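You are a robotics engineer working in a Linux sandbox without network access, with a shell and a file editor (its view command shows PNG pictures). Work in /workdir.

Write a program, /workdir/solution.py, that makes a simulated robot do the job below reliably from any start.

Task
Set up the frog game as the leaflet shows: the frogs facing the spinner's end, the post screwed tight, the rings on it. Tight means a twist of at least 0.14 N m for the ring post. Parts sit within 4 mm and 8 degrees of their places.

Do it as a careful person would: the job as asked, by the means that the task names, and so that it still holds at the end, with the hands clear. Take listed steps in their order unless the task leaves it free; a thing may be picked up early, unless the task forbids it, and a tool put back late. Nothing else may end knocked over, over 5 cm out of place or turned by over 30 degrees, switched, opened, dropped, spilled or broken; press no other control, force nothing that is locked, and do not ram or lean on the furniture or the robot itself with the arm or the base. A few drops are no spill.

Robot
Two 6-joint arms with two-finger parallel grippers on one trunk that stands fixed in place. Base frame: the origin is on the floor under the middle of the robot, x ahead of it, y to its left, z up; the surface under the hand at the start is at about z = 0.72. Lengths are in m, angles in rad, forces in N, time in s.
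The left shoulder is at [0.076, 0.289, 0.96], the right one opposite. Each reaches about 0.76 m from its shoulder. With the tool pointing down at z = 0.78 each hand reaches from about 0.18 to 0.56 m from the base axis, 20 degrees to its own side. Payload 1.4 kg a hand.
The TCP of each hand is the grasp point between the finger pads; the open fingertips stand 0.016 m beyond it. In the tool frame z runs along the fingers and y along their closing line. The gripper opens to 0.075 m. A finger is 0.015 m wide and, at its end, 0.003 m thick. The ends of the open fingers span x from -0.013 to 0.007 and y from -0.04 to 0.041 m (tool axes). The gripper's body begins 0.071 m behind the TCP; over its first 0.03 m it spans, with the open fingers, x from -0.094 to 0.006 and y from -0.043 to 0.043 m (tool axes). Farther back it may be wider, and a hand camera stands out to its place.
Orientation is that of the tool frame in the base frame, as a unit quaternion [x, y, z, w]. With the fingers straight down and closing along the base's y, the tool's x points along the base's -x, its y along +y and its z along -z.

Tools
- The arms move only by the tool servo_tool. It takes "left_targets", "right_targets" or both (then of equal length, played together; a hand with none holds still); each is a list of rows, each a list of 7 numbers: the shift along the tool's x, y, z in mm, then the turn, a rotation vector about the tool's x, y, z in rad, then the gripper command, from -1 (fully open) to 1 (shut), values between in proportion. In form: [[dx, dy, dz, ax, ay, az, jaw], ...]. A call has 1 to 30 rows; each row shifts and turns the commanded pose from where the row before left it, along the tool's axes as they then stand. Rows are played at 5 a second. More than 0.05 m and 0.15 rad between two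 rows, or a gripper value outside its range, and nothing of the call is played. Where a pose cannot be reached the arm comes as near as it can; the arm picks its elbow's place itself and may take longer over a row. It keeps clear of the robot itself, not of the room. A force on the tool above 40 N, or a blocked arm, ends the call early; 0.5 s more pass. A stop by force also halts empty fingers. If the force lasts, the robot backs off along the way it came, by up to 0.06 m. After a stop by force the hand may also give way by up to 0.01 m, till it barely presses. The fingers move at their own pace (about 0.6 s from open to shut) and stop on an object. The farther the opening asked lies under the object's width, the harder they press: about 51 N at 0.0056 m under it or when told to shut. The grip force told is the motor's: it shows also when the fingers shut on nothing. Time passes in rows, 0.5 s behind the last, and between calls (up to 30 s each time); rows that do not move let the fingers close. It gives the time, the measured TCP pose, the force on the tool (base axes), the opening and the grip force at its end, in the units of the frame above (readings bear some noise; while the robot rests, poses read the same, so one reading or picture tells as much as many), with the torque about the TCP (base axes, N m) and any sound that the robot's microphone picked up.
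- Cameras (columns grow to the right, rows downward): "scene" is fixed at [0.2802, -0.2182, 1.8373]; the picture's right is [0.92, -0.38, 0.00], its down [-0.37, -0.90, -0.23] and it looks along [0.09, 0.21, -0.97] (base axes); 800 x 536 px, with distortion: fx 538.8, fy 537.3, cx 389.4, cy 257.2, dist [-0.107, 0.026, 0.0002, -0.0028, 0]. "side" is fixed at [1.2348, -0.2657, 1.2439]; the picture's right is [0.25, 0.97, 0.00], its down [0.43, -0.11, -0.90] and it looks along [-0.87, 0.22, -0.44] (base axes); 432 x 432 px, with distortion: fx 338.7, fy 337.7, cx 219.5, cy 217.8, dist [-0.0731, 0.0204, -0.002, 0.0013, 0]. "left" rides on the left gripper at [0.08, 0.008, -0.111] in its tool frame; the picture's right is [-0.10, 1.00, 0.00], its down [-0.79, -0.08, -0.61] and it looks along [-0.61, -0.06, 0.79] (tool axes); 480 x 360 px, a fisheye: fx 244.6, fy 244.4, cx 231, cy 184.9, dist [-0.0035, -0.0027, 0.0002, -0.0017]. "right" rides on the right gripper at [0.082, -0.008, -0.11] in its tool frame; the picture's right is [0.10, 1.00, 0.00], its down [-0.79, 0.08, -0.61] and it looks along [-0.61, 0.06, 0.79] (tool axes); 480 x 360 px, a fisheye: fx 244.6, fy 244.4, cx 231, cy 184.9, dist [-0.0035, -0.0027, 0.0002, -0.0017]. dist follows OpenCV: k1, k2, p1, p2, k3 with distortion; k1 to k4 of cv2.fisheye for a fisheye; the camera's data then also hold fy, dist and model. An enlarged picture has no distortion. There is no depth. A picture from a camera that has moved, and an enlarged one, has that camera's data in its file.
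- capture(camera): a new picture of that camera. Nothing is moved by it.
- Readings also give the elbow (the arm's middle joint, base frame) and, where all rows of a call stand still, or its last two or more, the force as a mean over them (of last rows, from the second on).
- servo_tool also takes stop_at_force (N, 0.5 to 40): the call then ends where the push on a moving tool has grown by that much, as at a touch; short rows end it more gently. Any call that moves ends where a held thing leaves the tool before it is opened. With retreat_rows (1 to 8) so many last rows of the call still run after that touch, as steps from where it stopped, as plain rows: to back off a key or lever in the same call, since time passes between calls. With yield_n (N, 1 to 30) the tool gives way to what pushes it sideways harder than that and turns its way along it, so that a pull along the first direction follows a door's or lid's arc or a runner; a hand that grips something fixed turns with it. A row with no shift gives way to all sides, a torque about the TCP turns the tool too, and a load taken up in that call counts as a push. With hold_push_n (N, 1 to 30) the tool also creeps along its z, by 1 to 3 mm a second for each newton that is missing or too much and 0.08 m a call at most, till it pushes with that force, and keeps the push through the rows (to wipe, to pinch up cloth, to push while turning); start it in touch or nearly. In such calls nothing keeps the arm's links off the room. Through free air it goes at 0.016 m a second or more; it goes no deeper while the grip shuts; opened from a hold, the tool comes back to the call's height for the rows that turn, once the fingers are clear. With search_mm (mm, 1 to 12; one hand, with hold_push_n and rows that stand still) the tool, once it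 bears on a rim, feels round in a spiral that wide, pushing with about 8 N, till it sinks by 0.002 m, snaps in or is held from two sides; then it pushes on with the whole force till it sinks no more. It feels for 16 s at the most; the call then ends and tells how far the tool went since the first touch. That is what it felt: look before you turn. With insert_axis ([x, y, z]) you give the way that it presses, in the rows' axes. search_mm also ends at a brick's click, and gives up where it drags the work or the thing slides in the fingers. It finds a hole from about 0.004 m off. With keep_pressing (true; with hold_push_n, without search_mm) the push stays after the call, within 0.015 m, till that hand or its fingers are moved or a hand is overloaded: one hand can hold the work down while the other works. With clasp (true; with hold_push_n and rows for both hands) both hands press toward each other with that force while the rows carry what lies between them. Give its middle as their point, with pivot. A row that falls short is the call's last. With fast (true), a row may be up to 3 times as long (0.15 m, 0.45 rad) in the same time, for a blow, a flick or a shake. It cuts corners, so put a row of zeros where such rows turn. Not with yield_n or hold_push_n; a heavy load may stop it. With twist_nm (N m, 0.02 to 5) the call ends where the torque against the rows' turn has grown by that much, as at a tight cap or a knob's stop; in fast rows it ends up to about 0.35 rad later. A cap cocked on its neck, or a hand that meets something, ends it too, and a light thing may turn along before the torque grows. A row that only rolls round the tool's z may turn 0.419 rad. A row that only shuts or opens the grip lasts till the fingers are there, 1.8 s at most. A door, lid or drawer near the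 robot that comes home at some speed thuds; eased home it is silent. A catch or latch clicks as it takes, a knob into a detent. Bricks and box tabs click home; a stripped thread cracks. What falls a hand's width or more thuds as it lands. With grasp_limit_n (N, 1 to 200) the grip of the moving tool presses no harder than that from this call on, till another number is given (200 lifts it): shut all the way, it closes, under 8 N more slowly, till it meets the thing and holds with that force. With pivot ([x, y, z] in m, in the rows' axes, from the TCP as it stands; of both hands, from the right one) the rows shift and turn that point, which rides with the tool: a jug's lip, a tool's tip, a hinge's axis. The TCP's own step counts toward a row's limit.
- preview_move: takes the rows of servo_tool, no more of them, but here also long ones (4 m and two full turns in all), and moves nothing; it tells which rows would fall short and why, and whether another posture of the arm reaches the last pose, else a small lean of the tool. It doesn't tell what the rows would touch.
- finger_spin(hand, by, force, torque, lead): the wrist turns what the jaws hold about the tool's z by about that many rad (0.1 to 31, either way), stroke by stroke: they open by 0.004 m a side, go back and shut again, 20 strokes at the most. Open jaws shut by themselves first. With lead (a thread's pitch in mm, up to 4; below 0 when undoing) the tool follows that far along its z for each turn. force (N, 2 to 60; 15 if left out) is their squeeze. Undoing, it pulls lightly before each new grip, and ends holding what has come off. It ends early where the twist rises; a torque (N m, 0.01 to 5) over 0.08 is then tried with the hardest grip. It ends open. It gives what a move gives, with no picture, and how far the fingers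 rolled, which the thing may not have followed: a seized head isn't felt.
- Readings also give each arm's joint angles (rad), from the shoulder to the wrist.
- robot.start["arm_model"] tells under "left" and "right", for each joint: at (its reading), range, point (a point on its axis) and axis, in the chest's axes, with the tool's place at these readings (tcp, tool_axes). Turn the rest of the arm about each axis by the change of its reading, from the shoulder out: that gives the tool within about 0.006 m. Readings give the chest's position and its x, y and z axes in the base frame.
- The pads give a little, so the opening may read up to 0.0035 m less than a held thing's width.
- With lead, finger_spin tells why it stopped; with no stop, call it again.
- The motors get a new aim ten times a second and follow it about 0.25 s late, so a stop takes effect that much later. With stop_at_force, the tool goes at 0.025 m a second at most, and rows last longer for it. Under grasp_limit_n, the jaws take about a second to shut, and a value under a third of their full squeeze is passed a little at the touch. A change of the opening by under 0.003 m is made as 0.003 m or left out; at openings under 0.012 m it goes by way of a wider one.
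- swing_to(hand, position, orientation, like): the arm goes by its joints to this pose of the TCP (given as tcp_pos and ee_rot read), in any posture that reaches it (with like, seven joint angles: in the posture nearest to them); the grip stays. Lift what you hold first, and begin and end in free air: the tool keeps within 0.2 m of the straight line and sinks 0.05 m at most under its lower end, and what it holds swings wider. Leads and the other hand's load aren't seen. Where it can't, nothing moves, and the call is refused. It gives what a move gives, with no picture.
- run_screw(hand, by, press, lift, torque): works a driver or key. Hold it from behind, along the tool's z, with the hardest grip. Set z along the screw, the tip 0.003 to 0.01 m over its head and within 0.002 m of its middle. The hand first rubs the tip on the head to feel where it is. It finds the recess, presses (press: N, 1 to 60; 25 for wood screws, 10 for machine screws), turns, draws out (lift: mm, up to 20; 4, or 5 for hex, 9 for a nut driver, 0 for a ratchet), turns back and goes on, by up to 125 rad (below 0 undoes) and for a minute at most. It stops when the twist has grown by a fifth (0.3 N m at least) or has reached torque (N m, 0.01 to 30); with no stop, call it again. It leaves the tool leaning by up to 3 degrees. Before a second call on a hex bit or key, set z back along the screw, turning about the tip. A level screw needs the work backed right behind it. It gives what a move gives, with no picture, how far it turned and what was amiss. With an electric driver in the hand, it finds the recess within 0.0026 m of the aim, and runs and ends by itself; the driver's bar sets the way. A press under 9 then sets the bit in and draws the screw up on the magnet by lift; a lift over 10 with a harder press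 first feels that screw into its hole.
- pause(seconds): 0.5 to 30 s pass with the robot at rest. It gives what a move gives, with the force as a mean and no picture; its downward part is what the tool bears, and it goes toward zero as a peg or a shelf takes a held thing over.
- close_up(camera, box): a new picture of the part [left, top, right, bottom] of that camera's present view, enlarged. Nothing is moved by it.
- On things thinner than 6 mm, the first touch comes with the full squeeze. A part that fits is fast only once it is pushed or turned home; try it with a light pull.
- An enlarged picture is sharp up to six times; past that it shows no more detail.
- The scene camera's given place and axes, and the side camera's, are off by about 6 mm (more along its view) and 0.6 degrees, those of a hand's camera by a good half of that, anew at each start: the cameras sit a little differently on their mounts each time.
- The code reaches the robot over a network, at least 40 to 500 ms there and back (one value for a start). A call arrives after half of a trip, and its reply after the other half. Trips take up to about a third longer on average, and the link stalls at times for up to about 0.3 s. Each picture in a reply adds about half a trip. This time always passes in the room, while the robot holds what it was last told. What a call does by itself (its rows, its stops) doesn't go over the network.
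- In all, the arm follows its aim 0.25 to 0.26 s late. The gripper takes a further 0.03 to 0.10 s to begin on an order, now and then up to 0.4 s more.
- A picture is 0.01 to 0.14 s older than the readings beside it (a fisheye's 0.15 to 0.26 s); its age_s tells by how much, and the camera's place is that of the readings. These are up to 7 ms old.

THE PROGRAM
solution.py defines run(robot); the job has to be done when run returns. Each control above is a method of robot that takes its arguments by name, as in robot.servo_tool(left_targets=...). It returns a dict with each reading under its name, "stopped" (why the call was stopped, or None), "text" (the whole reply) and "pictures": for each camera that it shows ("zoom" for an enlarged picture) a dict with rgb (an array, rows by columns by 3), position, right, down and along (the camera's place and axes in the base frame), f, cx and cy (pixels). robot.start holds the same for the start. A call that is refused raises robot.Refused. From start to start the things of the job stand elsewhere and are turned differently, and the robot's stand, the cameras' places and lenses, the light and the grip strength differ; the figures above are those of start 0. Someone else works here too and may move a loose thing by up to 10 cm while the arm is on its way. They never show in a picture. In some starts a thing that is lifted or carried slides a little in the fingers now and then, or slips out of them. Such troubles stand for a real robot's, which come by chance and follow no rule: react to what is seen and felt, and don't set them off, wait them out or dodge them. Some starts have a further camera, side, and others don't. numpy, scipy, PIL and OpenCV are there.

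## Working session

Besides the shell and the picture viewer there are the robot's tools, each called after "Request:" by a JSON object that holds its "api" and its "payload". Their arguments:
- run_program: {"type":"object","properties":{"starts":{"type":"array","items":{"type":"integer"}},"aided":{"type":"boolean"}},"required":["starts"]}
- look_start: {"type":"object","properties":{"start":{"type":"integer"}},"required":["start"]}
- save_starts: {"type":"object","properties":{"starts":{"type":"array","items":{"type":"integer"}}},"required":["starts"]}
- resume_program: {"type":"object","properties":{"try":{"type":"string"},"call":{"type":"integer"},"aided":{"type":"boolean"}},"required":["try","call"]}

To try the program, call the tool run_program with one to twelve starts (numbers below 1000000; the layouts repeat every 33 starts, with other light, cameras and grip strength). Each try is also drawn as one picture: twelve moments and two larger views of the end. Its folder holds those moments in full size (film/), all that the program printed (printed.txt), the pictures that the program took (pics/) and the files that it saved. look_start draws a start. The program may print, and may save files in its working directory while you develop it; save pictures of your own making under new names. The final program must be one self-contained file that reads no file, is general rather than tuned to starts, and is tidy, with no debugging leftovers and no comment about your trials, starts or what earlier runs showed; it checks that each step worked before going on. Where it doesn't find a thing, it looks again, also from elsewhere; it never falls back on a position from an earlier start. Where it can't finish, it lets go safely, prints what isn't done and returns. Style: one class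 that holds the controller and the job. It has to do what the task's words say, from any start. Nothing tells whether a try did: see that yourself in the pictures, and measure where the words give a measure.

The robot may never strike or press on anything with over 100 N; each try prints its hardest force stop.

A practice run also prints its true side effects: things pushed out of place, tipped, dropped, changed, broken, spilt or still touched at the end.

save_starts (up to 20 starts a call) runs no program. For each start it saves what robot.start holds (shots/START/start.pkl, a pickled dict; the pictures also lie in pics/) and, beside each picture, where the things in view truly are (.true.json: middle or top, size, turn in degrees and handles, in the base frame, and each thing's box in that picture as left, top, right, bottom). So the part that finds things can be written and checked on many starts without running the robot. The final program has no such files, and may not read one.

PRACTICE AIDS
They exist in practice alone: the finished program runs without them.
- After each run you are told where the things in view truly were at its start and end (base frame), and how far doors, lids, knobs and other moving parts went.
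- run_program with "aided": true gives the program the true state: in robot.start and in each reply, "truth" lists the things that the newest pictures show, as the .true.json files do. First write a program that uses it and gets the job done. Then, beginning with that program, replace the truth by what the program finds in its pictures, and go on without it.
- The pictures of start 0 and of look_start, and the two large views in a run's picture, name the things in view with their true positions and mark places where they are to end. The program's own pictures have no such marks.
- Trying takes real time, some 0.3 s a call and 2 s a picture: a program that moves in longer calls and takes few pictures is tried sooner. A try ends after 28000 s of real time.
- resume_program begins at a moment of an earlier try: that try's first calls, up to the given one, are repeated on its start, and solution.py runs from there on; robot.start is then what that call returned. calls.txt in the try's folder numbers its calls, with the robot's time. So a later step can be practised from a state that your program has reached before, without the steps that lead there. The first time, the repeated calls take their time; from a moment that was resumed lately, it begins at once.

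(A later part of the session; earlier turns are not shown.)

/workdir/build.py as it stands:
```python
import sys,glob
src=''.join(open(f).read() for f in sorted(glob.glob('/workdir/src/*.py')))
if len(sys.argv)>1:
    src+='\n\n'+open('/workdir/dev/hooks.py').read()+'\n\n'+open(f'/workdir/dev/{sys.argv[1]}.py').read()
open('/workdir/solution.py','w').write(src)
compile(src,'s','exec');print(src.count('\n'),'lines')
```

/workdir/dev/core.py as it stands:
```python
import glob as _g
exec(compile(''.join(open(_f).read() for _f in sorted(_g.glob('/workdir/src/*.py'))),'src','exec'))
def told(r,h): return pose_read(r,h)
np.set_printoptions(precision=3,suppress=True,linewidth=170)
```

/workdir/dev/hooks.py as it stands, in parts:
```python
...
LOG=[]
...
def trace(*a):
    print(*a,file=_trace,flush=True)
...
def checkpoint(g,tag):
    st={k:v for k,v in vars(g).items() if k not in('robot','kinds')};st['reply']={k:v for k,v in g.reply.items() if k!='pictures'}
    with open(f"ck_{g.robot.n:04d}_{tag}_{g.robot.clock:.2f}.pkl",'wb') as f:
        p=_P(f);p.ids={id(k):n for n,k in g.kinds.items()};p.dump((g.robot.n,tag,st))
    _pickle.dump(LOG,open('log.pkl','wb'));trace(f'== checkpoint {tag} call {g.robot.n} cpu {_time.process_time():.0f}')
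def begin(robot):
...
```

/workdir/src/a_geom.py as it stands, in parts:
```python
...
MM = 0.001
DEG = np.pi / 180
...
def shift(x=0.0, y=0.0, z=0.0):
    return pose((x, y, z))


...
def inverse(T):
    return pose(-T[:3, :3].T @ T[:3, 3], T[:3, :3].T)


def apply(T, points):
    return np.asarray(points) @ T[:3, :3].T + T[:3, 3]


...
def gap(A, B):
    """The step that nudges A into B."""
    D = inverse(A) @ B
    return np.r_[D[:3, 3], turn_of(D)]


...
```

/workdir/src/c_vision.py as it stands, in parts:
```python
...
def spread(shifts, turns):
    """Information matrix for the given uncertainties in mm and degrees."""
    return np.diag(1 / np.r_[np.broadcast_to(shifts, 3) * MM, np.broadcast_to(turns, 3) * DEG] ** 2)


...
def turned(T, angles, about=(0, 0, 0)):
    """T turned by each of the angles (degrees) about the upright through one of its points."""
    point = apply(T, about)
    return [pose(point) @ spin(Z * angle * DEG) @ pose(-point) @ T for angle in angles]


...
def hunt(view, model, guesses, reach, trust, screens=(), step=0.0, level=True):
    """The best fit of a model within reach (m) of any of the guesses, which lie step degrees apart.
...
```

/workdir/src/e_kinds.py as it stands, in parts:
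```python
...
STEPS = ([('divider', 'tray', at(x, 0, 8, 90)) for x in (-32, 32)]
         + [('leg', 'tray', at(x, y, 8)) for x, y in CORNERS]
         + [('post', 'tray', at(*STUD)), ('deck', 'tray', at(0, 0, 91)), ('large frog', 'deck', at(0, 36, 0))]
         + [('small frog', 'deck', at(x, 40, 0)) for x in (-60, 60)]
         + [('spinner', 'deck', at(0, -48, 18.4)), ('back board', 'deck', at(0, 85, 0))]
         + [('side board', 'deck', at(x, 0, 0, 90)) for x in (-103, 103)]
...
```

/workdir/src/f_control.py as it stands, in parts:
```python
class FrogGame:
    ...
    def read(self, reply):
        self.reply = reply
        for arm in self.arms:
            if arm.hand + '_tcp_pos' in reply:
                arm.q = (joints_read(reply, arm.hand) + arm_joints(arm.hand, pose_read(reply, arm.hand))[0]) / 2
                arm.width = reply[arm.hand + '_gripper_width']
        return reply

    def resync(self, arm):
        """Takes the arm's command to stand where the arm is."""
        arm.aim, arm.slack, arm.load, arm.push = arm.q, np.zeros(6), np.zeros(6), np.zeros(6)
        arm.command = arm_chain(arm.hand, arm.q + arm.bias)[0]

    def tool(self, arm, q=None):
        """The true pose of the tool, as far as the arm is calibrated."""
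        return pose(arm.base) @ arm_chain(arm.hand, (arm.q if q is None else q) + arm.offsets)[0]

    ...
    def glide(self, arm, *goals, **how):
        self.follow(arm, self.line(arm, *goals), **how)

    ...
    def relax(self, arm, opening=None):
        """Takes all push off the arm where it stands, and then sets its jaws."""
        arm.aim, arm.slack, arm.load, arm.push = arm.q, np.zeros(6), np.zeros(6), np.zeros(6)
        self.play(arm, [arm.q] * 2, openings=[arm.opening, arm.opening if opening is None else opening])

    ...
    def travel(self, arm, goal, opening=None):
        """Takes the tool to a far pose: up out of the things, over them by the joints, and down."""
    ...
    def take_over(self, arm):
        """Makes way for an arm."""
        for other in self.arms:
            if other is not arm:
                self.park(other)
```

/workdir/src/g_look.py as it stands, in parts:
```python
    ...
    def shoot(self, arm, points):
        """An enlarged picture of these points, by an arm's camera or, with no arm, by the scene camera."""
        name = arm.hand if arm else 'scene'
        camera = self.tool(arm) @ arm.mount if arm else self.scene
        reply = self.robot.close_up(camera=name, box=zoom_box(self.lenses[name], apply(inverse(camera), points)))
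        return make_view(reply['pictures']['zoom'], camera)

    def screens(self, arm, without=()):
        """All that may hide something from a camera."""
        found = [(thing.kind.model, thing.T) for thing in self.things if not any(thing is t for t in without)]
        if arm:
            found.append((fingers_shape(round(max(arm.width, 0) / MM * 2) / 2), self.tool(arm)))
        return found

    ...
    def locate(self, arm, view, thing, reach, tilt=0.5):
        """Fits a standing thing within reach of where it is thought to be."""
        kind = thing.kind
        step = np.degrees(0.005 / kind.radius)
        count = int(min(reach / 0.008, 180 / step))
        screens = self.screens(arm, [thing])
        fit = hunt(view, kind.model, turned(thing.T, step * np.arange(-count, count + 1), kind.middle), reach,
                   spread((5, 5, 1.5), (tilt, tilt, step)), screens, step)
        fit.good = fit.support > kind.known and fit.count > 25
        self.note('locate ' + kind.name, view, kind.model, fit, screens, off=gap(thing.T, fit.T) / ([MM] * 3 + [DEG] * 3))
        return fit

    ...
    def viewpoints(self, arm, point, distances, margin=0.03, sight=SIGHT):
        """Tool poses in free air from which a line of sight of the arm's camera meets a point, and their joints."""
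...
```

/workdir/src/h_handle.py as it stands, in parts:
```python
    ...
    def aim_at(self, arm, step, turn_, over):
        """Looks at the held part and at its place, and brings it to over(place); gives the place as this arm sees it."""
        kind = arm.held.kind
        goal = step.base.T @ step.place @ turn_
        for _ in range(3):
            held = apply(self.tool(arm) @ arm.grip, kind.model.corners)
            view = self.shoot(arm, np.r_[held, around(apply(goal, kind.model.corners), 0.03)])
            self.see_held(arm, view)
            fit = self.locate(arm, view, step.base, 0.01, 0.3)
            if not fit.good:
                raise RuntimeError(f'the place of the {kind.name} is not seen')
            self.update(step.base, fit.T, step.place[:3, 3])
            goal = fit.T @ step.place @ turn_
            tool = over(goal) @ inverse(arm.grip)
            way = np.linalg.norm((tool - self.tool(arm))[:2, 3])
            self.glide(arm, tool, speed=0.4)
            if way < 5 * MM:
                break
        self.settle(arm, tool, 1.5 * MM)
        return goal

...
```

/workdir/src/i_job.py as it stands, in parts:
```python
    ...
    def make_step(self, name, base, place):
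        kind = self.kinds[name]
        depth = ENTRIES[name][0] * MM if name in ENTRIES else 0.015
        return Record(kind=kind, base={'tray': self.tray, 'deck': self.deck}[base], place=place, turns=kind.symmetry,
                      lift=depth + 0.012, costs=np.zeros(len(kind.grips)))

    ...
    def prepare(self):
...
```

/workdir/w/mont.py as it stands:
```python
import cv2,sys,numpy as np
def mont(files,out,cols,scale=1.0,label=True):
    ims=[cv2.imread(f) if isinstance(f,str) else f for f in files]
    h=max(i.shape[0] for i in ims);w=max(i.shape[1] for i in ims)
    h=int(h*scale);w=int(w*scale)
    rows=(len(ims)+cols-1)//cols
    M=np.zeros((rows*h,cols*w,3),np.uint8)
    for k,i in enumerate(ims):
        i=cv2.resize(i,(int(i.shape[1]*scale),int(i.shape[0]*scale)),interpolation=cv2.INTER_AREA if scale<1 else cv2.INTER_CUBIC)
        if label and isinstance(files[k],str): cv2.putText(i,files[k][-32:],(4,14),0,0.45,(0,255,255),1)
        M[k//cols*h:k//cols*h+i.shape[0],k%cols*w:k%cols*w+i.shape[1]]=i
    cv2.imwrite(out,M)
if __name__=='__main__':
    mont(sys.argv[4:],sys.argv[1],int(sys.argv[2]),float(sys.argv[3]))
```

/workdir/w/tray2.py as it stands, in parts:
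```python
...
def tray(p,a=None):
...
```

```bash
cd /workdir && cat dev/p7.py dev/p6.py; cat runs/019_start0/trace.txt | head -90; ls runs
```

```text
def run(robot):
    g,tag=begin(robot)
    try:
        step=g.make_step(*STEPS[2])
        plan=g.fetch(step);arm=plan.arm
        goal=step.base.T@step.place@plan.turn
        g.travel(arm,shift(z=0.04)@goal@inverse(arm.grip))
        goal=g.aim_at(arm,step,plan.turn,lambda p:p@shift(z=0.034))
        def rd():return gap(goal,g.tool(arm)@arm.grip)/([MM]*3+[DEG]*3)
        trace('over',rd())
        axis=[float(v) for v in -g.tool(arm)[2,:3]]
        r=g.read(g.robot.servo_tool(**{arm.hand+'_targets':[[0.]*6+[1.]]*3},hold_push_n=5,search_mm=5,insert_axis=axis))
        trace([l for l in r['text'].split('\n') if 'touch' in l or 'sound' in l],rd())
        g.resync(arm)
        here=g.tool(arm)@arm.grip
        for f in (3,6,10,15,20,6):
            g.press(arm,(here,wrench(-f*Z),2));trace('push',f,rd(),g.reply[arm.hand+'_contact_force'],[l for l in g.reply['text'].split('\n') if 'ound' in l]);here=g.tool(arm)@arm.grip
        rng=np.random.default_rng(0);out=[]
        for k in range(40):
            w=np.r_[rng.uniform(-4,4,2),-rng.uniform(2,14),rng.uniform(-0.1,0.1,2),rng.uniform(-0.4,0.4)]
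            g.press(arm,(here,w,2))
            r=g.read(g.robot.pause(seconds=0.6)) if 0 else g.read(g.robot.servo_tool(**{arm.hand+'_targets':[[0.]*6+[1.]]*4}))
            out.append(dict(q=arm.q,qc=arm_joints(arm.hand,arm.command)[0],bias=arm.bias,r={k:v for k,v in r.items() if k!='pictures'}))
        _pickle.dump(out,open('stiff.pkl','wb'))
        g.press(arm,(here,wrench(-3*Z),2));trace('end',rd())
        g.let_go(arm,goal)
    except RuntimeError as e: print('FAILED',e);trace(_tb.format_exc())
    finally:_pickle.dump(LOG,open('log.pkl','wb'))
def run(robot):
    g,tag=begin(robot)
    rng=np.random.default_rng(1);out=[]
    for arm in g.arms:g.park(arm)
    for arm,count in zip(g.arms,(260,60)):
        s=SIDE[arm.hand]
        g.travel(arm,pose((0.36,0.25*s,0.95),turn(-Y*0.3)@DOWN),OPEN)
        n=0
        while n<count:
            p=np.array([rng.uniform(0.16,0.36),s*rng.uniform(-0.2,0.55),rng.uniform(0.72,0.98)])
            w=p-arm_base(arm.hand)
            T=pose(p,turn(Z*np.arctan2(w[1],w[0]))@turn(-Y*rng.uniform(-30,60)*DEG)@turn(X*rng.uniform(-30,30)*DEG)@turn(Z*rng.uniform(-115,115)*DEG)@DOWN)
            away=pose(X*0.16)@T
            tools=np.array([blend(away,T,k) for k in np.linspace(0,1,17)])
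            q,room=arm_joints(arm.hand,tools)
            if room[0]<0.05:continue
            ok=np.cumprod(room>0.03).sum();q=q[:ok];tools=tools[:ok]
            P=apply(tools[-1],arm.body.points+arm.body.opening*OPEN)
            if ok<5 or P[:,0].min()>0.16:continue
            qs=np.r_[np.linspace(arm.aim,q[0],13)[1:-1],q]
            rows=[];C=arm.command
            for qq in qs:
                U=arm_chain(arm.hand,qq)[0];st=gap(C,U);C=U;rows.append([float(v) for v in (*st[:3]/MM,*st[3:],-1)])
            try:r=g.robot.preview_move(**{arm.hand+'_targets':rows})
            except robot.Refused as e: trace('refused',e);n+=1;continue
            out.append((arm.hand,qs,r['text']));n+=1
        g.park(arm)
    _pickle.dump(out,open('prev.pkl','wb'))
resumed /workdir/runs/013_start0/ck_0033_0_66.80.pkl
[33 67s] plan divider hand=right cost=1.36 rest=False tilt=18.0
[35 74s] locate divider sup=0.95 n=184 sh=1.00 off=[ 1.6   0.71  0.35 -0.31 -0.21  0.09]
[37 77s] at grip miss=[ 0.26  0.25 -0.1   0.01  0.31  0.05]
[38 78s] shut width=5.0 miss=[-0.48  0.13  0.4  -0.1   0.04  0.11]
== checkpoint held call 39 cpu 5
[41 84s] held divider sup=0.83 n=115 sh=0.62 off=[ 1.04 -0.05 -1.33 -0.38 -0.56  0.07] slid=False
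[41 84s] locate tray sup=0.89 n=550 sh=0.59 off=[-3.61 -1.79  5.11  0.59  0.69  0.08]
[42 86s] over low=[-2.68 -1.99 32.93] high=[-2.61 -4.61 37.4 ] rot=[14.14  1.3  -0.99] sides=[ 1 -1]
[43 88s] landed low=[-4.7  -2.37 23.7 ] high=[-4.57 -4.14 30.25] rot=[13.9   1.99 -0.8 ] sides=[ 1 -1]
[44 90s] swept low=[-10.2   10.72  13.58] high=[-9.62  2.87 25.78] rot=[13.18  3.54 -2.9 ] sides=[ 1 -1]
[45 92s] upright low=[-11.65   5.18  15.25] high=[-11.25   2.1   26.92] rot=[-0.43  3.68 -0.96] sides=[ 1 -1]
[46 95s] along low=[-5.45  4.97 17.43] high=[-5.18  3.28 27.21] rot=[-0.58  3.08 -0.52] sides=[ 1 -1]
[47 97s] level low=[-5.67 -1.39 20.65] high=[-5.6   1.86 24.51] rot=[0.13 1.22 1.02] sides=[ 1 -1]
RESULT 0 False
[51 103s] held divider sup=0.82 n=118 sh=0.62 off=[-0.71 -0.1  -0.24 -0.25  1.11 -0.17] slid=False
[51 103s] locate tray sup=0.89 n=525 sh=0.56 off=[ 0.76  0.92  4.56  0.6   0.73 -0.22]
[52 106s] over low=[-2.36 -2.83 31.82] high=[-2.3  -4.63 36.04] rot=[14.18 -1.25  0.73] sides=[-1 -1]
[53 107s] landed low=[-1.89 -2.08 23.18] high=[-1.8  -3.69 28.67] rot=[13.72 -1.66  0.71] sides=[-1 -1]
[54 110s] swept low=[-4.85  0.98 20.54] high=[-4.71 -1.04 27.53] rot=[13.54 -2.12  0.89] sides=[-1 -1]
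[55 111s] upright low=[-4.05  2.09 21.55] high=[-3.89 -1.65 28.35] rot=[-0.56 -2.15  1.17] sides=[-1 -1]
[56 114s] along low=[-0.09 -2.19 21.21] high=[ 0.07 -5.79 27.96] rot=[ 0.36 -2.12  1.14] sides=[-1 -1]
[57 116s] level low=[-1.31 -1.11 21.83] high=[-1.29 -1.48 24.82] rot=[-0.02 -0.94  0.12] sides=[-1 -1]
RESULT 1 False
[61 122s] held divider sup=0.78 n=114 sh=0.62 off=[ 0.71  0.01 -0.92 -0.39 -0.03  0.14] slid=False
[61 122s] locate tray sup=0.93 n=507 sh=0.55 off=[-0.5   0.59  7.77  0.9   0.56  0.2 ]
[63 126s] over low=[-2.48 -2.23 31.52] high=[-2.42 -3.62 36.17] rot=[-14.04  -1.4   -0.62] sides=[-1  1]
[64 128s] landed low=[-3.39 -3.99 25.49] high=[-3.29 -6.55 31.05] rot=[-14.1   -1.64  -1.02] sides=[-1  1]
[65 130s] swept low=[-2.92  1.16 21.47] high=[-2.83 -1.32 26.89] rot=[-13.92  -1.61  -0.99] sides=[-1  1]
[66 132s] upright low=[-3.4   0.69 20.13] high=[-3.29 -1.69 25.76] rot=[-0.13 -1.77 -0.75] sides=[-1  1]
[67 134s] along low=[ 4.61  0.24 19.74] high=[ 4.65 -1.38 23.35] rot=[ 0.02 -1.14 -0.51] sides=[-1  1]
[68 137s] level low=[ 3.72 -0.66 19.76] high=[ 3.75  2.22 18.02] rot=[-0.07  0.55  0.91] sides=[-1  1]
[69 139s] home low=[ 1.48 -1.2  -2.43] high=[ 1.48 -0.93 -3.4 ] rot=[-0.03  0.31  0.09] sides=[-1  1]
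RESULT 2 True
[73 145s] held divider sup=0.86 n=114 sh=0.62 off=[ 0.07  0.2  -0.62 -0.18  0.43  0.12] slid=False
[73 145s] locate tray sup=0.93 n=488 sh=0.53 off=[-1.42 -0.01  8.8   1.    0.54  0.06]
[75 148s] held divider sup=0.86 n=118 sh=0.63 off=[ 0.04 -0.   -0.17 -0.35  0.27  0.09] slid=False
[75 148s] locate tray sup=0.94 n=553 sh=0.59 off=[ 0.63 -0.24  7.95  0.83  0.56 -0.1 ]
[77 150s] held divider sup=0.86 n=117 sh=0.63 off=[ 0.28  0.05 -0.24 -0.35 -0.15  0.09] slid=False
[77 150s] locate tray sup=0.93 n=498 sh=0.53 off=[ 1.59  1.88  8.29  0.93  0.62 -0.31]
[81 156s] over low=[-2.9  -3.35 31.29] high=[-2.81 -4.83 36.71] rot=[-14.12   1.64   0.67] sides=[1 1]
[82 158s] landed low=[-5.32 -4.91 21.82] high=[-5.18 -6.98 28.63] rot=[-14.33   2.05   0.92] sides=[1 1]
[83 160s] swept low=[-6.55  5.34 19.88] high=[-6.32  1.04 27.86] rot=[-13.29   2.34   1.64] sides=[1 1]
[84 162s] upright low=[-4.96  1.34 21.44] high=[-4.81 -2.77 27.53] rot=[0.38 1.92 1.29] sides=[1 1]
[85 165s] along low=[-2.81 -1.13 19.86] high=[-2.66 -4.43 26.53] rot=[-0.01  2.1   1.04] sides=[1 1]
[86 167s] level low=[-1.61 -1.7  23.32] high=[-1.6  -1.72 24.24] rot=[0.26 0.29 0.  ] sides=[1 1]
RESULT 3 False
[90 173s] held divider sup=0.84 n=115 sh=0.62 off=[ 0.22  0.02 -0.89 -0.24  0.33  0.09] slid=False
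[90 173s] locate tray sup=0.89 n=565 sh=0.60 off=[ 0.19 -1.96  4.47  0.47  0.64 -0.34]
[92 176s] held divider sup=0.83 n=115 sh=0.62 off=[ 0.02 -0.   -0.69 -0.27  0.41  0.07] slid=False
[92 176s] locate tray sup=0.90 n=527 sh=0.56 off=[-2.2  -1.32  5.18  0.56  0.65  0.23]
[93 178s] over low=[-3.43 -2.76 31.9 ] high=[-3.34 -5.14 37.  ] rot=[13.95  1.51 -0.94] sides=[ 1 -1]
[94 180s] landed low=[-4.46 -3.3  25.57] high=[-4.36 -5.14 31.35] rot=[13.97  1.74 -0.8 ] sides=[ 1 -1]
[95 182s] swept low=[-8.41  9.34 15.56] high=[-7.99  2.69 25.98] rot=[13.25  3.03 -2.46] sides=[ 1 -1]
[96 184s] upright low=[-10.36   5.48  17.47] high=[-10.04   1.91  27.61] rot=[-0.39  3.2  -1.11] sides=[ 1 -1]
[97 187s] along low=[-4.99  5.66 18.12] high=[-4.73  3.17 27.7 ] rot=[-0.7   3.02 -0.77] sides=[ 1 -1]
[98 189s] level low=[-5.35 -2.4  22.13] high=[-5.25  2.02 26.3 ] rot=[0.02 1.32 1.39] sides=[ 1 -1]
RESULT 4 False
[102 194s] held divider sup=0.80 n=118 sh=0.62 off=[-1.05 -0.15  0.15 -0.3   1.31 -0.05] slid=False
[102 194s] locate tray sup=0.90 n=528 sh=0.57 off=[ 1.39  1.53  4.77  0.6   0.71 -0.39]
[104 198s] over low=[-3.92 -3.28 32.35] high=[-3.84 -4.63 37.71] rot=[14.18 -1.63  0.63] sides=[-1 -1]
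[105 200s] landed low=[-2.64 -4.75 26.38] high=[-2.53 -7.68 32.19] rot=[14.01 -1.71  1.14] sides=[-1 -1]
[106 202s] swept low=[-3.83  1.64 21.91] high=[-3.7  -1.18 28.22] rot=[13.51 -1.87  1.12] sides=[-1 -1]
[107 204s] upright low=[-2.32  0.66 23.78] high=[-2.18 -3.32 29.83] rot=[-0.3  -1.91  1.25] sides=[-1 -1]
[108 207s] along low=[ 0.33 -2.2  23.44] high=[ 0.46 -5.6  29.32] rot=[ 0.24 -1.85  1.08] sides=[-1 -1]
[109 209s] level low=[-0.84 -0.87 24.71] high=[-0.83 -0.69 26.27] rot=[-0.23 -0.49 -0.06] sides=[-1 -1]
RESULT 5 False
[113 215s] held divider sup=0.85 n=115 sh=0.62 off=[-0.07 -0.08 -0.43 -0.46  0.43  0.1 ] slid=False
[113 215s] locate tray sup=0.59 n=525 sh=0.57 off=[-2.58  8.18  3.91  0.04  0.78  0.62]
Traceback (most recent call last):
  File "solution.py", line 1723, in run
    ok=g.insert(arm,step,plan.turn,k);trace('RESULT',k,ok)
  File "solution.py", line 1574, in insert
    goal = self.aim_at(arm, step, turn_, lambda place: entering(place, sides, 1, depth + 0.004, 1))
  File "solution.py", line 1546, in aim_at
    raise RuntimeError(f'the place of the {kind.name} is not seen')
RuntimeError: the place of the divider is not seen

001_start0
003_start0
004_start0
005_start0
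006_start0
006_start10
006_start6
007_start0
008_start1
008_start6
009_start1
010_start0
010_start5
011_start0
012_start1
012_start10
012_start11
012_start2
012_start3
012_start4
012_start5
012_start6
012_start7
012_start8
012_start9
013_start0
014_start0
015_start0
016_start0
017_start0
018_start0
019_start0
```

```bash
cd /workdir && cat > dev/p9.py <<'E'
INDEX=0
def run(robot):
    g,tag=begin(robot)
    try:
        step=g.make_step(*STEPS[INDEX])
        plan=g.held_plan;arm=[a for a in g.arms if a.hand==plan.hand][0]
        rng=np.random.default_rng(0)
        for k in range(8):
            goal=step.base.T@step.place@plan.turn
            g.travel(arm,shift(z=0.04)@goal@inverse(arm.grip))
            goal=g.aim_at(arm,step,plan.turn,lambda p:p@shift(z=0.032))
            def rd():return gap(goal,g.tool(arm)@arm.grip)/([MM]*3+[DEG]*3)
            trace('over',rd())
            axis=[float(v) for v in -g.tool(arm)[2,:3]]
            r=g.read(g.robot.servo_tool(**{arm.hand+'_targets':[[0.]*6+[1.]]*3},hold_push_n=4,search_mm=3,insert_axis=axis))
            trace(r['text'] if k==0 else [l for l in r['text'].split('\n') if 'touch' in l or 'sound' in l],rd(),r['clock'])
            g.resync(arm)
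            g.relax(arm);g.glide(arm,shift(z=0.04)@goal@inverse(arm.grip),speed=0.3)
    except RuntimeError as e: print('FAILED',e);trace(_tb.format_exc())
    finally:_pickle.dump(LOG,open('log.pkl','wb'))
E
sed -i 's/spread((5, 5, 1.5), (tilt, tilt, step)), screens, step)/spread((5, 5, 4), (tilt, tilt, step)), screens, step)/' src/g_look.py
sed -i 's/fit = self.locate(arm, view, step.base, 0.01, 0.3)/fit = self.locate(arm, view, step.base, 0.015, 0.5)/' src/h_handle.py
python3 build.py p9
```

```text
1733 lines
```

Request:
{"api": "resume_program", "payload": {"try": "019_start0", "call": 39}}

```text
start 0: the program ran to its end; ended at 217 s after 46 calls; force stops 0; side effects: rana divider1 is still touched; picture: runs/020_start0/film.png
truly, at the start (base frame, m): green game deck middle [0.474, 0.294, 0.76], turned -96.0 degrees; blue lane divider middle [0.555, -0.171, 0.748], turned -13.0 degrees; red side board middle [0.538, -0.245, 0.763], turned -13.0 degrees; blue lane divider middle [0.546, -0.208, 0.748], turned -13.0 degrees; red side board middle [0.529, -0.282, 0.763], turned -13.0 degrees; yellow back board middle [0.521, -0.319, 0.783], turned -13.0 degrees; game leg middle [0.284, 0.327, 0.77], turned -82.0 degrees; game leg middle [0.291, 0.275, 0.77], turned -82.0 degrees; game leg middle [0.298, 0.224, 0.77], turned -82.0 degrees; game leg middle [0.305, 0.172, 0.77], turned -82.0 degrees; large brass frog middle [0.628, -0.41, 0.749], turned 162.0 degrees; small brass frog middle [0.416, -0.392, 0.742], turned 47.0 degrees; small brass frog middle [0.408, -0.178, 0.742], turned -52.0 degrees; paddle spinner middle [0.341, -0.357, 0.73], turned -96.0 degrees; brass throwing ring middle [0.332, -0.254, 0.724], turned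 -20.0 degrees; brass throwing ring middle [0.554, -0.459, 0.724], turned -103.0 degrees
truly, at the end (base frame, m): green game deck middle [0.474, 0.294, 0.76], turned -96.0 degrees; blue lane divider middle [0.555, -0.171, 0.748], turned -13.0 degrees; red side board middle [0.538, -0.245, 0.763], turned -13.0 degrees; blue lane divider middle [0.452, 0.03, 0.789], turned -1.0 degrees; red side board middle [0.529, -0.282, 0.763], turned -13.0 degrees; yellow back board middle [0.521, -0.319, 0.783], turned -13.0 degrees; game leg middle [0.284, 0.327, 0.77], turned -82.0 degrees; game leg middle [0.291, 0.275, 0.77], turned -82.0 degrees; game leg middle [0.298, 0.224, 0.77], turned -82.0 degrees; game leg middle [0.305, 0.172, 0.77], turned -82.0 degrees; large brass frog middle [0.628, -0.41, 0.749], turned 162.0 degrees; small brass frog middle [0.416, -0.392, 0.742], turned 47.0 degrees; small brass frog middle [0.408, -0.178, 0.742], turned -52.0 degrees; paddle spinner middle [0.341, -0.357, 0.73], turned -96.0 degrees; brass throwing ring middle [0.332, -0.254, 0.724], turned -20.0 degrees; brass throwing ring middle [0.554, -0.459, 0.724], turned -103.0 degrees
FAILED the place of the divider is not seen
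```

```bash
cd /workdir && cat runs/020_start0/trace.txt | cut -c1-420
```

```text
resumed /workdir/runs/019_start0/ck_0039_held_80.50.pkl
[41 86s] held divider sup=0.77 n=115 sh=0.62 off=[ 0.78 -0.02 -0.91 -0.43 -0.46  0.1 ] slid=False
[41 86s] locate tray sup=0.91 n=512 sh=0.55 off=[-2.25 -1.27  5.83  0.78  0.6   0.07]
over [-0.19  0.71 32.12  0.14 -0.24 -0.01]
clock: 108.6
left_tcp_pos: [0.1391, 0.5503, 1.0289]
left_ee_rot: [-0.53, 0.827, 0.116, 0.147]
left_contact_force: [0.7, 0.7, -0.4]
left_mean force: [0.21, -0.05, -0.31]
left_moment: [0.02, 0.02, 0.01]
left_gripper_width: 0.0518
left_grip_force: 0.1
left_joint angles: [-1.25, -0.201, 0.0, 1.813, 1.152, 1.566, -0.108]
left_elbow: [0.0499, 0.269, 1.219]
right_tcp_pos: [0.4237, 0.0529, 0.8069]
right_ee_rot: [0.08, 0.976, 0.061, 0.194]
right_contact_force: [-1.1, -2.5, 4.0]
right_mean force: [0.24, -1.09, 5.38]
right_moment: [-0.05, 0.22, -0.02]
right_gripper_width: 0.005
right_grip_force: 50.6
right_joint angles: [0.771, 0.822, 0.0, 1.374, 0.59, 1.78, 0.897]
right_elbow: [0.2129, -0.1512, 1.1399]
right joints allow a turn about the tool's z of: [1.047, -3.142]
the right tool went since the first touch: [-0.0003, 0.0005, -0.0045]
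chest position: [-0.0002, -0.0, 0.9599]
chest axes: [[1.0, 0.0, 0.0], [0.0, 1.0, 0.0], [0.0, 0.0, 1.0]] [ 1.5   4.98 23.12  2.39 -1.7  -1.3 ] 108.6
[49 114s] held divider sup=0.83 n=114 sh=0.62 off=[-2.08 -0.02 -4.06 -0.35  4.74 -0.02] slid=True
[49 114s] locate tray sup=0.91 n=503 sh=0.55 off=[ 0.38  0.61  6.04  0.84  0.49 -0.1 ]
[51 117s] held divider sup=0.83 n=119 sh=0.63 off=[-0.6   0.16  0.42  0.09  0.56  0.07] slid=False
[51 117s] locate tray sup=0.92 n=475 sh=0.52 off=[-1.5  -1.13  5.98  0.77  0.62  0.03]
over [-0.91  0.95 31.86 -0.09 -0.03  0.11]
['the right tool went since the first touch: [0.0023, 0.0017, -0.0023]'] [ 5.96  7.92 25.41  3.11 -1.8  -0.16] 138.0
[57 143s] held divider sup=0.83 n=116 sh=0.62 off=[-2.26  0.04  0.94  0.2   2.13  0.06] slid=False
[57 143s] locate tray sup=0.91 n=454 sh=0.50 off=[ 2.    1.65  5.56  0.84  0.6  -0.33]
[59 146s] held divider sup=0.80 n=117 sh=0.62 off=[-2.08 -0.    1.46  0.15  1.5  -0.06] slid=False
[59 146s] locate tray sup=0.91 n=472 sh=0.52 off=[-2.11 -0.64  6.99  0.98  0.64  0.15]
[61 149s] held divider sup=0.82 n=116 sh=0.62 off=[-2.5   0.31 -1.39  0.19  3.7   0.11] slid=True
[61 149s] locate tray sup=0.91 n=473 sh=0.52 off=[ 0.24  0.67  6.82  1.    0.7  -0.19]
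over [-0.14  0.03 32.29  0.09  0.11  0.07]
['the right tool went since the first touch: [-0.0038, 0.0008, -0.0149]'] [-0.92  0.8   7.74 -1.71 -2.88  0.36] 161.4
[70 166s] held divider sup=0.83 n=111 sh=0.60 off=[ 3.29  0.41 -2.3  -0.18 -2.01  0.29] slid=False
[70 166s] locate tray sup=0.89 n=443 sh=0.48 off=[ 0.73 -0.17  5.58  0.76  0.75 -0.22]
over [ 0.31  0.01 31.92 -0.11  0.08  0.08]
['the right tool went since the first touch: [0.006, 0.0076, -0.0217]'] [11.94 12.19  6.83  0.61 -2.1  -0.26] 180.2
[77 185s] held divider sup=0.79 n=110 sh=0.60 off=[ 0.46  0.86 -2.93  0.08 -2.02  0.79] slid=False
[77 185s] locate tray sup=0.91 n=470 sh=0.51 off=[-1.   -1.39  4.83  0.73  0.62  0.24]
over [-0.14 -0.49 32.81  0.05  0.44 -0.12]
['the right tool went since the first touch: [0.0007, 0.0023, -0.0018]'] [11.79 11.91  6.09  3.55 -5.26  0.14] 208.0
[83 213s] held divider sup=0.86 n=109 sh=0.59 off=[ 3.54  0.85 -2.45  0.26 -2.    0.41] slid=False
[83 213s] locate tray sup=0.90 n=464 sh=0.50 off=[-0.77  0.33  5.37  0.87  0.61 -0.02]
[85 217s] held divider sup=0.79 n=109 sh=0.59 off=[ 1.52  0.53 -2.94 -0.26 -1.6   0.52] slid=False
[85 217s] locate tray sup=0.56 n=489 sh=0.52 off=[-2.69  9.73  2.57  0.41  0.98  0.06]
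Traceback (most recent call last):
  File "solution.py", line 1724, in run
    goal=g.aim_at(arm,step,plan.turn,lambda p:p@shift(z=0.032))
  File "solution.py", line 1546, in aim_at
    raise RuntimeError(f'the place of the {kind.name} is not seen')
RuntimeError: the place of the divider is not seen
```

```bash
cd /workdir && cat dev/fit.py | head -60; ls runs/013_start0 | head -80; grep -h "locate\|cal \|misfit" runs/013_start0/trace.txt | cut -c1-200
```

```text
import sys;sys.path.insert(0,'/workdir/dev');sys.path.insert(0,'/workdir/w')
from core import *
from scipy.spatial import cKDTree
from mont import mont
import pickle
def draw(view,model,T,screens=(),s=2,img=None,col=None,gamma=1):
    im=cv2.resize(view.rgb[...,::-1],None,fx=s,fy=s,interpolation=cv2.INTER_CUBIC) if img is None else img
    if gamma!=1: im=(255*(im/255.)**gamma).astype(np.uint8)
    e=seen_edges(view,model,T,screens)
    for uv,n,k in zip(e.uv,e.normal,e.kind):
        q=(uv+0.5)*s-0.5;t=n[::-1]*[1,-1]*1.2
        cv2.line(im,tuple(np.round((q-t)*16).astype(int)),tuple(np.round((q+t)*16).astype(int)),col or ((255,0,255) if k else (255,255,0)),1,cv2.LINE_AA,4)
    return im
def bundle(fn,p,free,groups,blurs=(6,4,3,2,1.5,1,1),sig=3.0,kinds=(0,1)):
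    """groups: Record(T,prior,trust,pics=[Record(view,arg,pre(optional 4x4),screens)]); model=fn(p,arg); pose in camera = pre@T"""
    p=dict(p);p0=dict(p);n=len(free)
    for blur in blurs:
        cache={}
        def M(k,arg):
            if (k,arg) not in cache: cache[k,arg]=fn(p if k is None else {**p,k:p[k]+0.02},arg)
            return cache[k,arg]
        data=[]
        for gi,g in enumerate(groups):
            for c in g.pics:
                T=getattr(c,'pre',np.eye(4))@g.T
                e=seen_edges(c.view,M(None,c.arg),T,getattr(c,'screens',()))
                if len(e.uv)<5:continue
                off,worth=edge_candidates(c.view,e,int(2.5*blur+2));worth=worth*np.isin(e.kind,kinds)[:,None];D=[]
                for k in free:
                    e2=seen_edges(c.view,M(k,c.arg),T,());d,i=cKDTree(np.c_[e2.uv,e2.normal*10]).query(np.c_[e.uv,e.normal*10])
                    D.append(np.where(d<0.8,np.sum((e2.uv[i]-e.uv)*e.normal,1),0)/0.02)
                J=np.zeros((len(off),n+6*len(groups)));J[:,:n]=np.array(D).T if n else 0;J[:,n+6*gi:n+6*gi+6]=edge_slopes(c.view,T,e.points,e.normal)
                data.append((J,off,worth,gi))
        J=np.concatenate([d[0] for d in data]);off=np.concatenate([d[1] for d in data]);worth=np.concatenate([d[2] for d in data])
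        A0=np.zeros((J.shape[1],)*2);b0=np.zeros(J.shape[1]);A0[:n,:n]=np.eye(n)/sig**2;b0[:n]=[(p0[k]-p[k])/sig**2 for k in free]
        for gi,g in enumerate(groups):
            s=slice(n+6*gi,n+6*gi+6);A0[s,s]=g.trust;b0[s]=g.trust@gap(g.T,g.prior)
        x=np.zeros(J.shape[1])
        for _ in range(6):
            miss=off-(J@x)[:,None];pull=worth*np.exp(-0.5*(miss/blur)**2);w=pull.sum(1)/(pull.sum(1)+0.15)/(1.0*max(1,blur))**2
            m=np.sum(pull*off,1)/(pull.sum(1)+1e-9);A=A0+(J.T*w)@J;x=np.linalg.solve(A,b0+J.T@(w*m))
        for k,v in zip(free,x):p[k]+=float(v)
        for gi,g in enumerate(groups):g.T=nudge(g.T,x[n+6*gi:n+6*gi+6])
    sd=np.sqrt(np.diag(np.linalg.inv(A)))
    sup=np.minimum(pull.max(1)/0.45,1);i=0;o=[]
    for d in data:o.append(round(float(sup[i:i+len(d[1])].mean()),2));i+=len(d[1])
    print(o);print(', '.join(f'{k}={p[k]:.2f}({s:.2f})' for k,s in zip(free,sd)))
    return p
def locate(view,m,T,reach=70,yaws=(-8,-4,0,4,8),scale=3,screens=(),trust=None):
    best=sorted([slide(view,m,nudge(T,np.array([0,0,0,0,0,y*DEG])),reach,scale,screens) for y in yaws],key=lambda b:-b[0])
    return max([refine(view,m,U,U,spread(20,4) if trust is None else trust,screens,(8,5,3,2,1,0.8)) for sc,U in best[:3]],key=lambda r:r.support)
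import json,glob
def load_pic(png):
    p=json.load(open(png[:-4]+'.json'));p['rgb']=cv2.imread(png)[...,::-1].copy();return p
def load_view(f):
    d=pickle.load(open(f,'rb')) if isinstance(f,str) else f
    v=make_view(dict(rgb=d['rgb'],f=d['f'],cx=d['centre'][0],cy=d['centre'][1]),d['camera']);v.d=d;return v
calls.txt
ck_0033_0_66.80.pkl
ck_0085_1_147.50.pkl
ck_0109_2_186.40.pkl
film
film.png
log.pkl
pics
printed.txt
solution.py
trace.txt
v0008.jpg
v0008.pkl
v0010.jpg
v0010.pkl
v0012.jpg
v0012.pkl
v0014.jpg
v0014.pkl
v0016.jpg
v0016.pkl
v0017.jpg
v0017.pkl
v0019.jpg
v0019.pkl
v0021.jpg
v0021.pkl
v0024.jpg
v0024.pkl
v0026.jpg
v0026.pkl
v0028.jpg
v0028.pkl
v0029.jpg
v0029.pkl
v0031.jpg
v0031.pkl
v0033.jpg
v0033.pkl
v0035.jpg
v0035.pkl
v0041.jpg
v0041.pkl
v0050.jpg
v0050.pkl
v0063.jpg
v0063.pkl
v0074.jpg
v0074.pkl
v0087.jpg
v0087.pkl
v0093.jpg
v0093.pkl
v0102.jpg
v0102.pkl
v0112.jpg
v0112.pkl
v0118.jpg
v0118.pkl
v0127.jpg
v0127.pkl
v0137.jpg
v0137.pkl
v0147.jpg
v0147.pkl
v0149.jpg
v0149.pkl
[14 28s] cal sup=0.85 n=773 sh=0.85 
[17 34s] cal sup=0.85 n=487 sh=0.53 
[19 38s] cal sup=0.93 n=863 sh=0.93 
[21 41s] cal sup=0.91 n=828 sh=0.85 
[21 41s] misfits m=[0.93 1.18 0.76 1.  ]
[24 52s] cal sup=0.53 n=754 sh=0.87 
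[26 56s] cal sup=0.63 n=804 sh=0.85 
[29 60s] cal sup=0.90 n=532 sh=0.58 
[31 64s] cal sup=0.94 n=939 sh=0.97 
[33 67s] cal sup=0.94 n=873 sh=0.95 
[33 67s] misfits m=[3.72 1.8  1.74 1.91]
[35 71s] locate divider sup=0.93 n=184 sh=1.00 off=[ 1.93 -0.19  0.26 -0.4  -0.51 -0.07]
[41 81s] locate tray sup=0.90 n=531 sh=0.56 off=[-3.83 -1.58  5.04  0.73  0.65  0.2 ]
[50 94s] locate tray sup=0.89 n=539 sh=0.58 off=[ 2.25  0.72  4.18  0.55  0.63 -0.41]
[63 113s] locate tray sup=0.91 n=510 sh=0.55 off=[-2.14 -0.84  6.32  0.85  0.6   0.31]
[74 130s] locate tray sup=0.88 n=448 sh=0.49 off=[ 0.85  0.47  6.18  0.86  0.67 -0.17]
[87 151s] locate divider sup=0.87 n=184 sh=1.00 off=[ 1.49  1.42  0.68  0.01 -0.77 -0.01]
[93 160s] locate tray sup=0.89 n=511 sh=0.57 off=[-0.66  0.17  3.75  0.7   0.54 -0.04]
[102 174s] locate tray sup=0.87 n=508 sh=0.57 off=[ 2.35  1.8   3.3   0.67  0.55 -0.39]
[112 198s] locate leg sup=0.99 n=103 sh=0.62 off=[ 0.74 -3.43 -9.49 -0.14 -0.08 -0.05]
[118 208s] locate tray sup=0.88 n=144 sh=0.16 off=[-4.19  1.35 -1.08 -0.26  0.27  0.16]
[127 223s] locate tray sup=0.94 n=117 sh=0.13 off=[ 1.37 -1.38 -1.25 -0.28  0.22 -0.39]
[137 238s] locate tray sup=0.87 n=126 sh=0.14 off=[-0.8   0.37 -0.56 -0.22  0.15 -0.01]
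[147 254s] locate tray sup=0.93 n=92 sh=0.10 off=[ 1.83  2.72  0.99 -0.11  0.09 -0.17]
[149 256s] locate tray sup=0.87 n=124 sh=0.14 off=[-0.15 -1.77  0.43 -0.14  0.13 -0.03]
```

```bash
cd /workdir && cat > dev/p10.py <<'E'
def run(robot):
    g,tag=begin(robot)
    out=[]
    try:
        if tag is None:g.prepare();checkpoint(g,0)
        rng=np.random.default_rng(0);tray=g.tray
        for arm in g.arms[::-1]:
            g.take_over(arm)
            for k in range(22):
                for _ in range(20):
                    p=apply(tray.T,(rng.uniform(-0.09,0.09),rng.uniform(-0.07,0.09),0.02))
                    tools,joints=g.viewpoints(arm,p,(rng.uniform(0.17,0.34),),0.03)
                    if len(tools):break
                i=rng.integers(len(tools));before=arm.q
                g.travel(arm,tools[i],52*MM)
                view=g.shoot(arm,apply(tray.T,tray.kind.model.corners))
                fit=hunt(view,tray.kind.model,turned(tray.T,(-2,0,2)),0.025,spread(20,4),g.screens(arm,[tray]),2,level=False)
                g.note('cal',None,None,fit)
                out.append(dict(hand=arm.hand,q=arm.q,before=before,camera=tray.T@inverse(fit.T)@view.camera,support=fit.support,share=fit.share,count=fit.count,mount=arm.mount,offsets=arm.offsets,base=arm.base,tray=tray.T,slack=arm.slack,bias=arm.bias))
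    except RuntimeError as e: print('FAILED',e);trace(_tb.format_exc())
    finally:_pickle.dump(LOG,open('log.pkl','wb'));_pickle.dump(out,open('cal.pkl','wb'))
E
python3 build.py p10
```

```text
1734 lines
```

Request:
{"api": "resume_program", "payload": {"try": "013_start0", "call": 33}}

```text
start 0: the program ran to its end; ended at 318 s after 89 calls; force stops 0; side effects: none; picture: runs/021_start0/film.png
truly, at the start (base frame, m): green game deck middle [0.474, 0.294, 0.76], turned -96.0 degrees; blue lane divider middle [0.555, -0.171, 0.748], turned -13.0 degrees; red side board middle [0.538, -0.245, 0.763], turned -13.0 degrees; blue lane divider middle [0.546, -0.208, 0.748], turned -13.0 degrees; red side board middle [0.529, -0.282, 0.763], turned -13.0 degrees; yellow back board middle [0.521, -0.319, 0.783], turned -13.0 degrees; game leg middle [0.284, 0.327, 0.77], turned -82.0 degrees; game leg middle [0.291, 0.275, 0.77], turned -82.0 degrees; game leg middle [0.298, 0.224, 0.77], turned -82.0 degrees; game leg middle [0.305, 0.172, 0.77], turned -82.0 degrees; large brass frog middle [0.628, -0.41, 0.749], turned 162.0 degrees; small brass frog middle [0.416, -0.392, 0.742], turned 47.0 degrees; small brass frog middle [0.408, -0.178, 0.742], turned -52.0 degrees; paddle spinner middle [0.341, -0.357, 0.73], turned -96.0 degrees; brass throwing ring middle [0.332, -0.254, 0.724], turned -20.0 degrees; brass throwing ring middle [0.554, -0.459, 0.724], turned -103.0 degrees
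truly, at the end (base frame, m): green game deck middle [0.474, 0.294, 0.76], turned -96.0 degrees; blue lane divider middle [0.555, -0.171, 0.748], turned -13.0 degrees; red side board middle [0.538, -0.245, 0.763], turned -13.0 degrees; blue lane divider middle [0.546, -0.208, 0.748], turned -13.0 degrees; red side board middle [0.529, -0.282, 0.763], turned -13.0 degrees; yellow back board middle [0.521, -0.319, 0.783], turned -13.0 degrees; game leg middle [0.284, 0.327, 0.77], turned -82.0 degrees; game leg middle [0.291, 0.275, 0.77], turned -82.0 degrees; game leg middle [0.298, 0.224, 0.77], turned -82.0 degrees; game leg middle [0.305, 0.172, 0.77], turned -82.0 degrees; large brass frog middle [0.628, -0.41, 0.749], turned 162.0 degrees; small brass frog middle [0.416, -0.392, 0.742], turned 47.0 degrees; small brass frog middle [0.408, -0.178, 0.742], turned -52.0 degrees; paddle spinner middle [0.341, -0.357, 0.73], turned -96.0 degrees; brass throwing ring middle [0.332, -0.254, 0.724], turned -20.0 degrees; brass throwing ring middle [0.554, -0.459, 0.724], turned -103.0 degrees
```

Request:
{"api": "run_program", "payload": {"starts": [3]}}

```text
start 3: the program ran to its end; ended at 71 s after 43 calls; force stops 0; side effects: none; picture: runs/022_start3/film.png
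truly, at the start (base frame, m): green game deck middle [0.452, 0.384, 0.76], turned -99.0 degrees; blue lane divider middle [0.487, -0.08, 0.748], turned 4.0 degrees; red side board middle [0.492, -0.155, 0.763], turned 4.0 degrees; blue lane divider middle [0.489, -0.117, 0.748], turned 4.0 degrees; red side board middle [0.495, -0.193, 0.763], turned 4.0 degrees; yellow back board middle [0.498, -0.231, 0.783], turned 4.0 degrees; game leg middle [0.266, 0.443, 0.77], turned -98.0 degrees; game leg middle [0.259, 0.392, 0.77], turned -98.0 degrees; game leg middle [0.252, 0.34, 0.77], turned -98.0 degrees; game leg middle [0.244, 0.289, 0.77], turned -98.0 degrees; large brass frog middle [0.477, -0.378, 0.749], turned -111.0 degrees; small brass frog middle [0.216, -0.114, 0.742], turned 173.0 degrees; small brass frog middle [0.306, -0.124, 0.742], turned 2.0 degrees; paddle spinner middle [0.373, -0.371, 0.73], turned -75.0 degrees; brass throwing ring middle [0.207, 0.018, 0.724], turned -178.0 degrees; brass throwing ring middle [0.43, -0.289, 0.724], turned 41.0 degrees
truly, at the end (base frame, m): green game deck middle [0.452, 0.384, 0.76], turned -99.0 degrees; blue lane divider middle [0.487, -0.08, 0.748], turned 4.0 degrees; red side board middle [0.492, -0.155, 0.763], turned 4.0 degrees; blue lane divider middle [0.489, -0.117, 0.748], turned 4.0 degrees; red side board middle [0.495, -0.193, 0.763], turned 4.0 degrees; yellow back board middle [0.498, -0.231, 0.783], turned 4.0 degrees; game leg middle [0.266, 0.443, 0.77], turned -98.0 degrees; game leg middle [0.259, 0.392, 0.77], turned -98.0 degrees; game leg middle [0.252, 0.34, 0.77], turned -98.0 degrees; game leg middle [0.244, 0.289, 0.77], turned -98.0 degrees; large brass frog middle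 [0.477, -0.378, 0.749], turned -111.0 degrees; small brass frog middle [0.216, -0.114, 0.742], turned 173.0 degrees; small brass frog middle [0.306, -0.124, 0.742], turned 2.0 degrees; paddle spinner middle [0.373, -0.371, 0.73], turned -75.0 degrees; brass throwing ring middle [0.207, 0.018, 0.724], turned -178.0 degrees; brass throwing ring middle [0.43, -0.289, 0.724], turned 41.0 degrees
FAILED the left arm could not be calibrated
```

```bash
cd /workdir && cat runs/022_start3/trace.txt | cut -c1-200; grep -h "cal \|misfit\|mount" runs/012_start3/trace.txt | cut -c1-160; cat runs/021_start0/trace.txt | cut -c1-100 | head -50
```

```text
[8 8s] spot small frog sup=0.83 n=274 sh=1.00 at=[ 314.77 -119.33  720.  ]
[8 8s] spot ring sup=0.86 n=150 sh=1.00 at=[ 352.13 -175.11  720.  ]
[8 8s] spot post sup=0.96 n=212 sh=1.00 at=[ 250.69 -195.1   735.33]
[9 8s] spot large frog sup=0.84 n=407 sh=1.00 at=[ 485.69 -376.78  720.  ]
[9 8s] spot ring sup=0.92 n=133 sh=0.89 at=[ 438.61 -286.04  720.  ]
[9 8s] spot spinner sup=0.77 n=230 sh=1.00 at=[ 380.56 -368.11  730.54]
[10 8s] spot small frog sup=0.80 n=308 sh=1.00 at=[ 223.61 -108.77  720.  ]
[10 8s] spot ring sup=0.78 n=145 sh=1.00 at=[216.63  23.17 720.  ]
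[23 37s] spot ring sup=0.83 n=94 sh=0.65 at=[ 347.44 -171.79  720.  ]
[26 45s] cal sup=0.59 n=808 sh=0.89 
[28 48s] cal sup=0.54 n=677 sh=0.78 
[30 51s] cal sup=0.50 n=696 sh=0.82 
[32 54s] cal sup=0.53 n=722 sh=0.87 
[34 57s] cal sup=0.59 n=744 sh=0.86 
[36 60s] cal sup=0.66 n=709 sh=0.85 
[38 65s] mount sup=0.97 n=184 sh=1.00 at=[  82.91    7.88 -109.92]
[39 65s] cal sup=0.90 n=579 sh=0.63 
[41 68s] cal sup=0.91 n=782 sh=0.84 
[43 71s] cal sup=0.90 n=846 sh=0.92 
Traceback (most recent call last):
  File "solution.py", line 1718, in run
    if tag is None:g.prepare();checkpoint(g,0)
                   ~~~~~~~~~^^
  File "solution.py", line 1650, in prepare
    self.calibrate(arm)
    ~~~~~~~~~~~~~~^^^^^
  File "solution.py", line 1373, in calibrate
    raise RuntimeError(f'the {arm.hand} arm could not be calibrated')
RuntimeError: the left arm could not be calibrated

resumed /workdir/runs/013_start0/ck_0033_0_66.80.pkl
[35 73s] cal sup=0.90 n=718 sh=0.82 
[37 76s] cal sup=0.88 n=768 sh=0.87 
[39 82s] cal sup=0.90 n=827 sh=0.85 
[41 86s] cal sup=0.76 n=412 sh=0.55 
[43 93s] cal sup=0.95 n=895 sh=0.96 
[45 98s] cal sup=0.90 n=547 sh=0.62 
[47 102s] cal sup=0.95 n=776 sh=0.94 
[49 110s] cal sup=0.93 n=830 sh=0.93 
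[51 116s] cal sup=0.95 n=829 sh=0.88 
[53 120s] cal sup=0.93 n=741 sh=0.89 
[55 124s] cal sup=0.94 n=731 sh=0.78 
[57 129s] cal sup=0.86 n=908 sh=0.93 
[59 135s] cal sup=0.94 n=712 sh=0.79 
[61 141s] cal sup=0.89 n=535 sh=0.60 
[63 148s] cal sup=0.95 n=450 sh=0.54 
[65 151s] cal sup=0.88 n=509 sh=0.58 
[67 157s] cal sup=0.86 n=748 sh=0.84 
[69 163s] cal sup=0.92 n=663 sh=0.76 
[71 168s] cal sup=0.95 n=845 sh=0.91 
[73 175s] cal sup=0.93 n=474 sh=0.54 
[75 179s] cal sup=0.94 n=641 sh=0.77 
[77 184s] cal sup=0.95 n=813 sh=0.89 
[80 198s] cal sup=0.89 n=843 sh=0.91 
[82 205s] cal sup=0.89 n=830 sh=0.91 
[84 209s] cal sup=0.92 n=731 sh=0.78 
[86 216s] cal sup=0.91 n=603 sh=0.65 
[88 220s] cal sup=0.87 n=779 sh=0.91 
[90 226s] cal sup=0.89 n=808 sh=0.86 
[92 229s] cal sup=0.91 n=788 sh=0.87 
[94 237s] cal sup=0.83 n=644 sh=0.78 
[96 243s] cal sup=0.89 n=935 sh=1.00 
[98 249s] cal sup=0.87 n=616 sh=0.78 
[100 256s] cal sup=0.91 n=691 sh=0.76 
[102 262s] cal sup=0.92 n=724 sh=0.74 
[104 268s] cal sup=0.93 n=805 sh=0.86 
[106 272s] cal sup=0.92 n=773 sh=0.83 
[108 276s] cal sup=0.86 n=656 sh=0.76 
[110 280s] cal sup=0.91 n=753 sh=0.85 
[112 287s] cal sup=0.90 n=645 sh=0.77 
[114 292s] cal sup=0.87 n=609 sh=0.69 
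[116 298s] cal sup=0.91 n=766 sh=0.82 
[118 305s] cal sup=0.88 n=695 sh=0.83 
[120 311s] cal sup=0.88 n=749 sh=0.88 
[122 318s] cal sup=0.90 n=914 sh=0.94 
```

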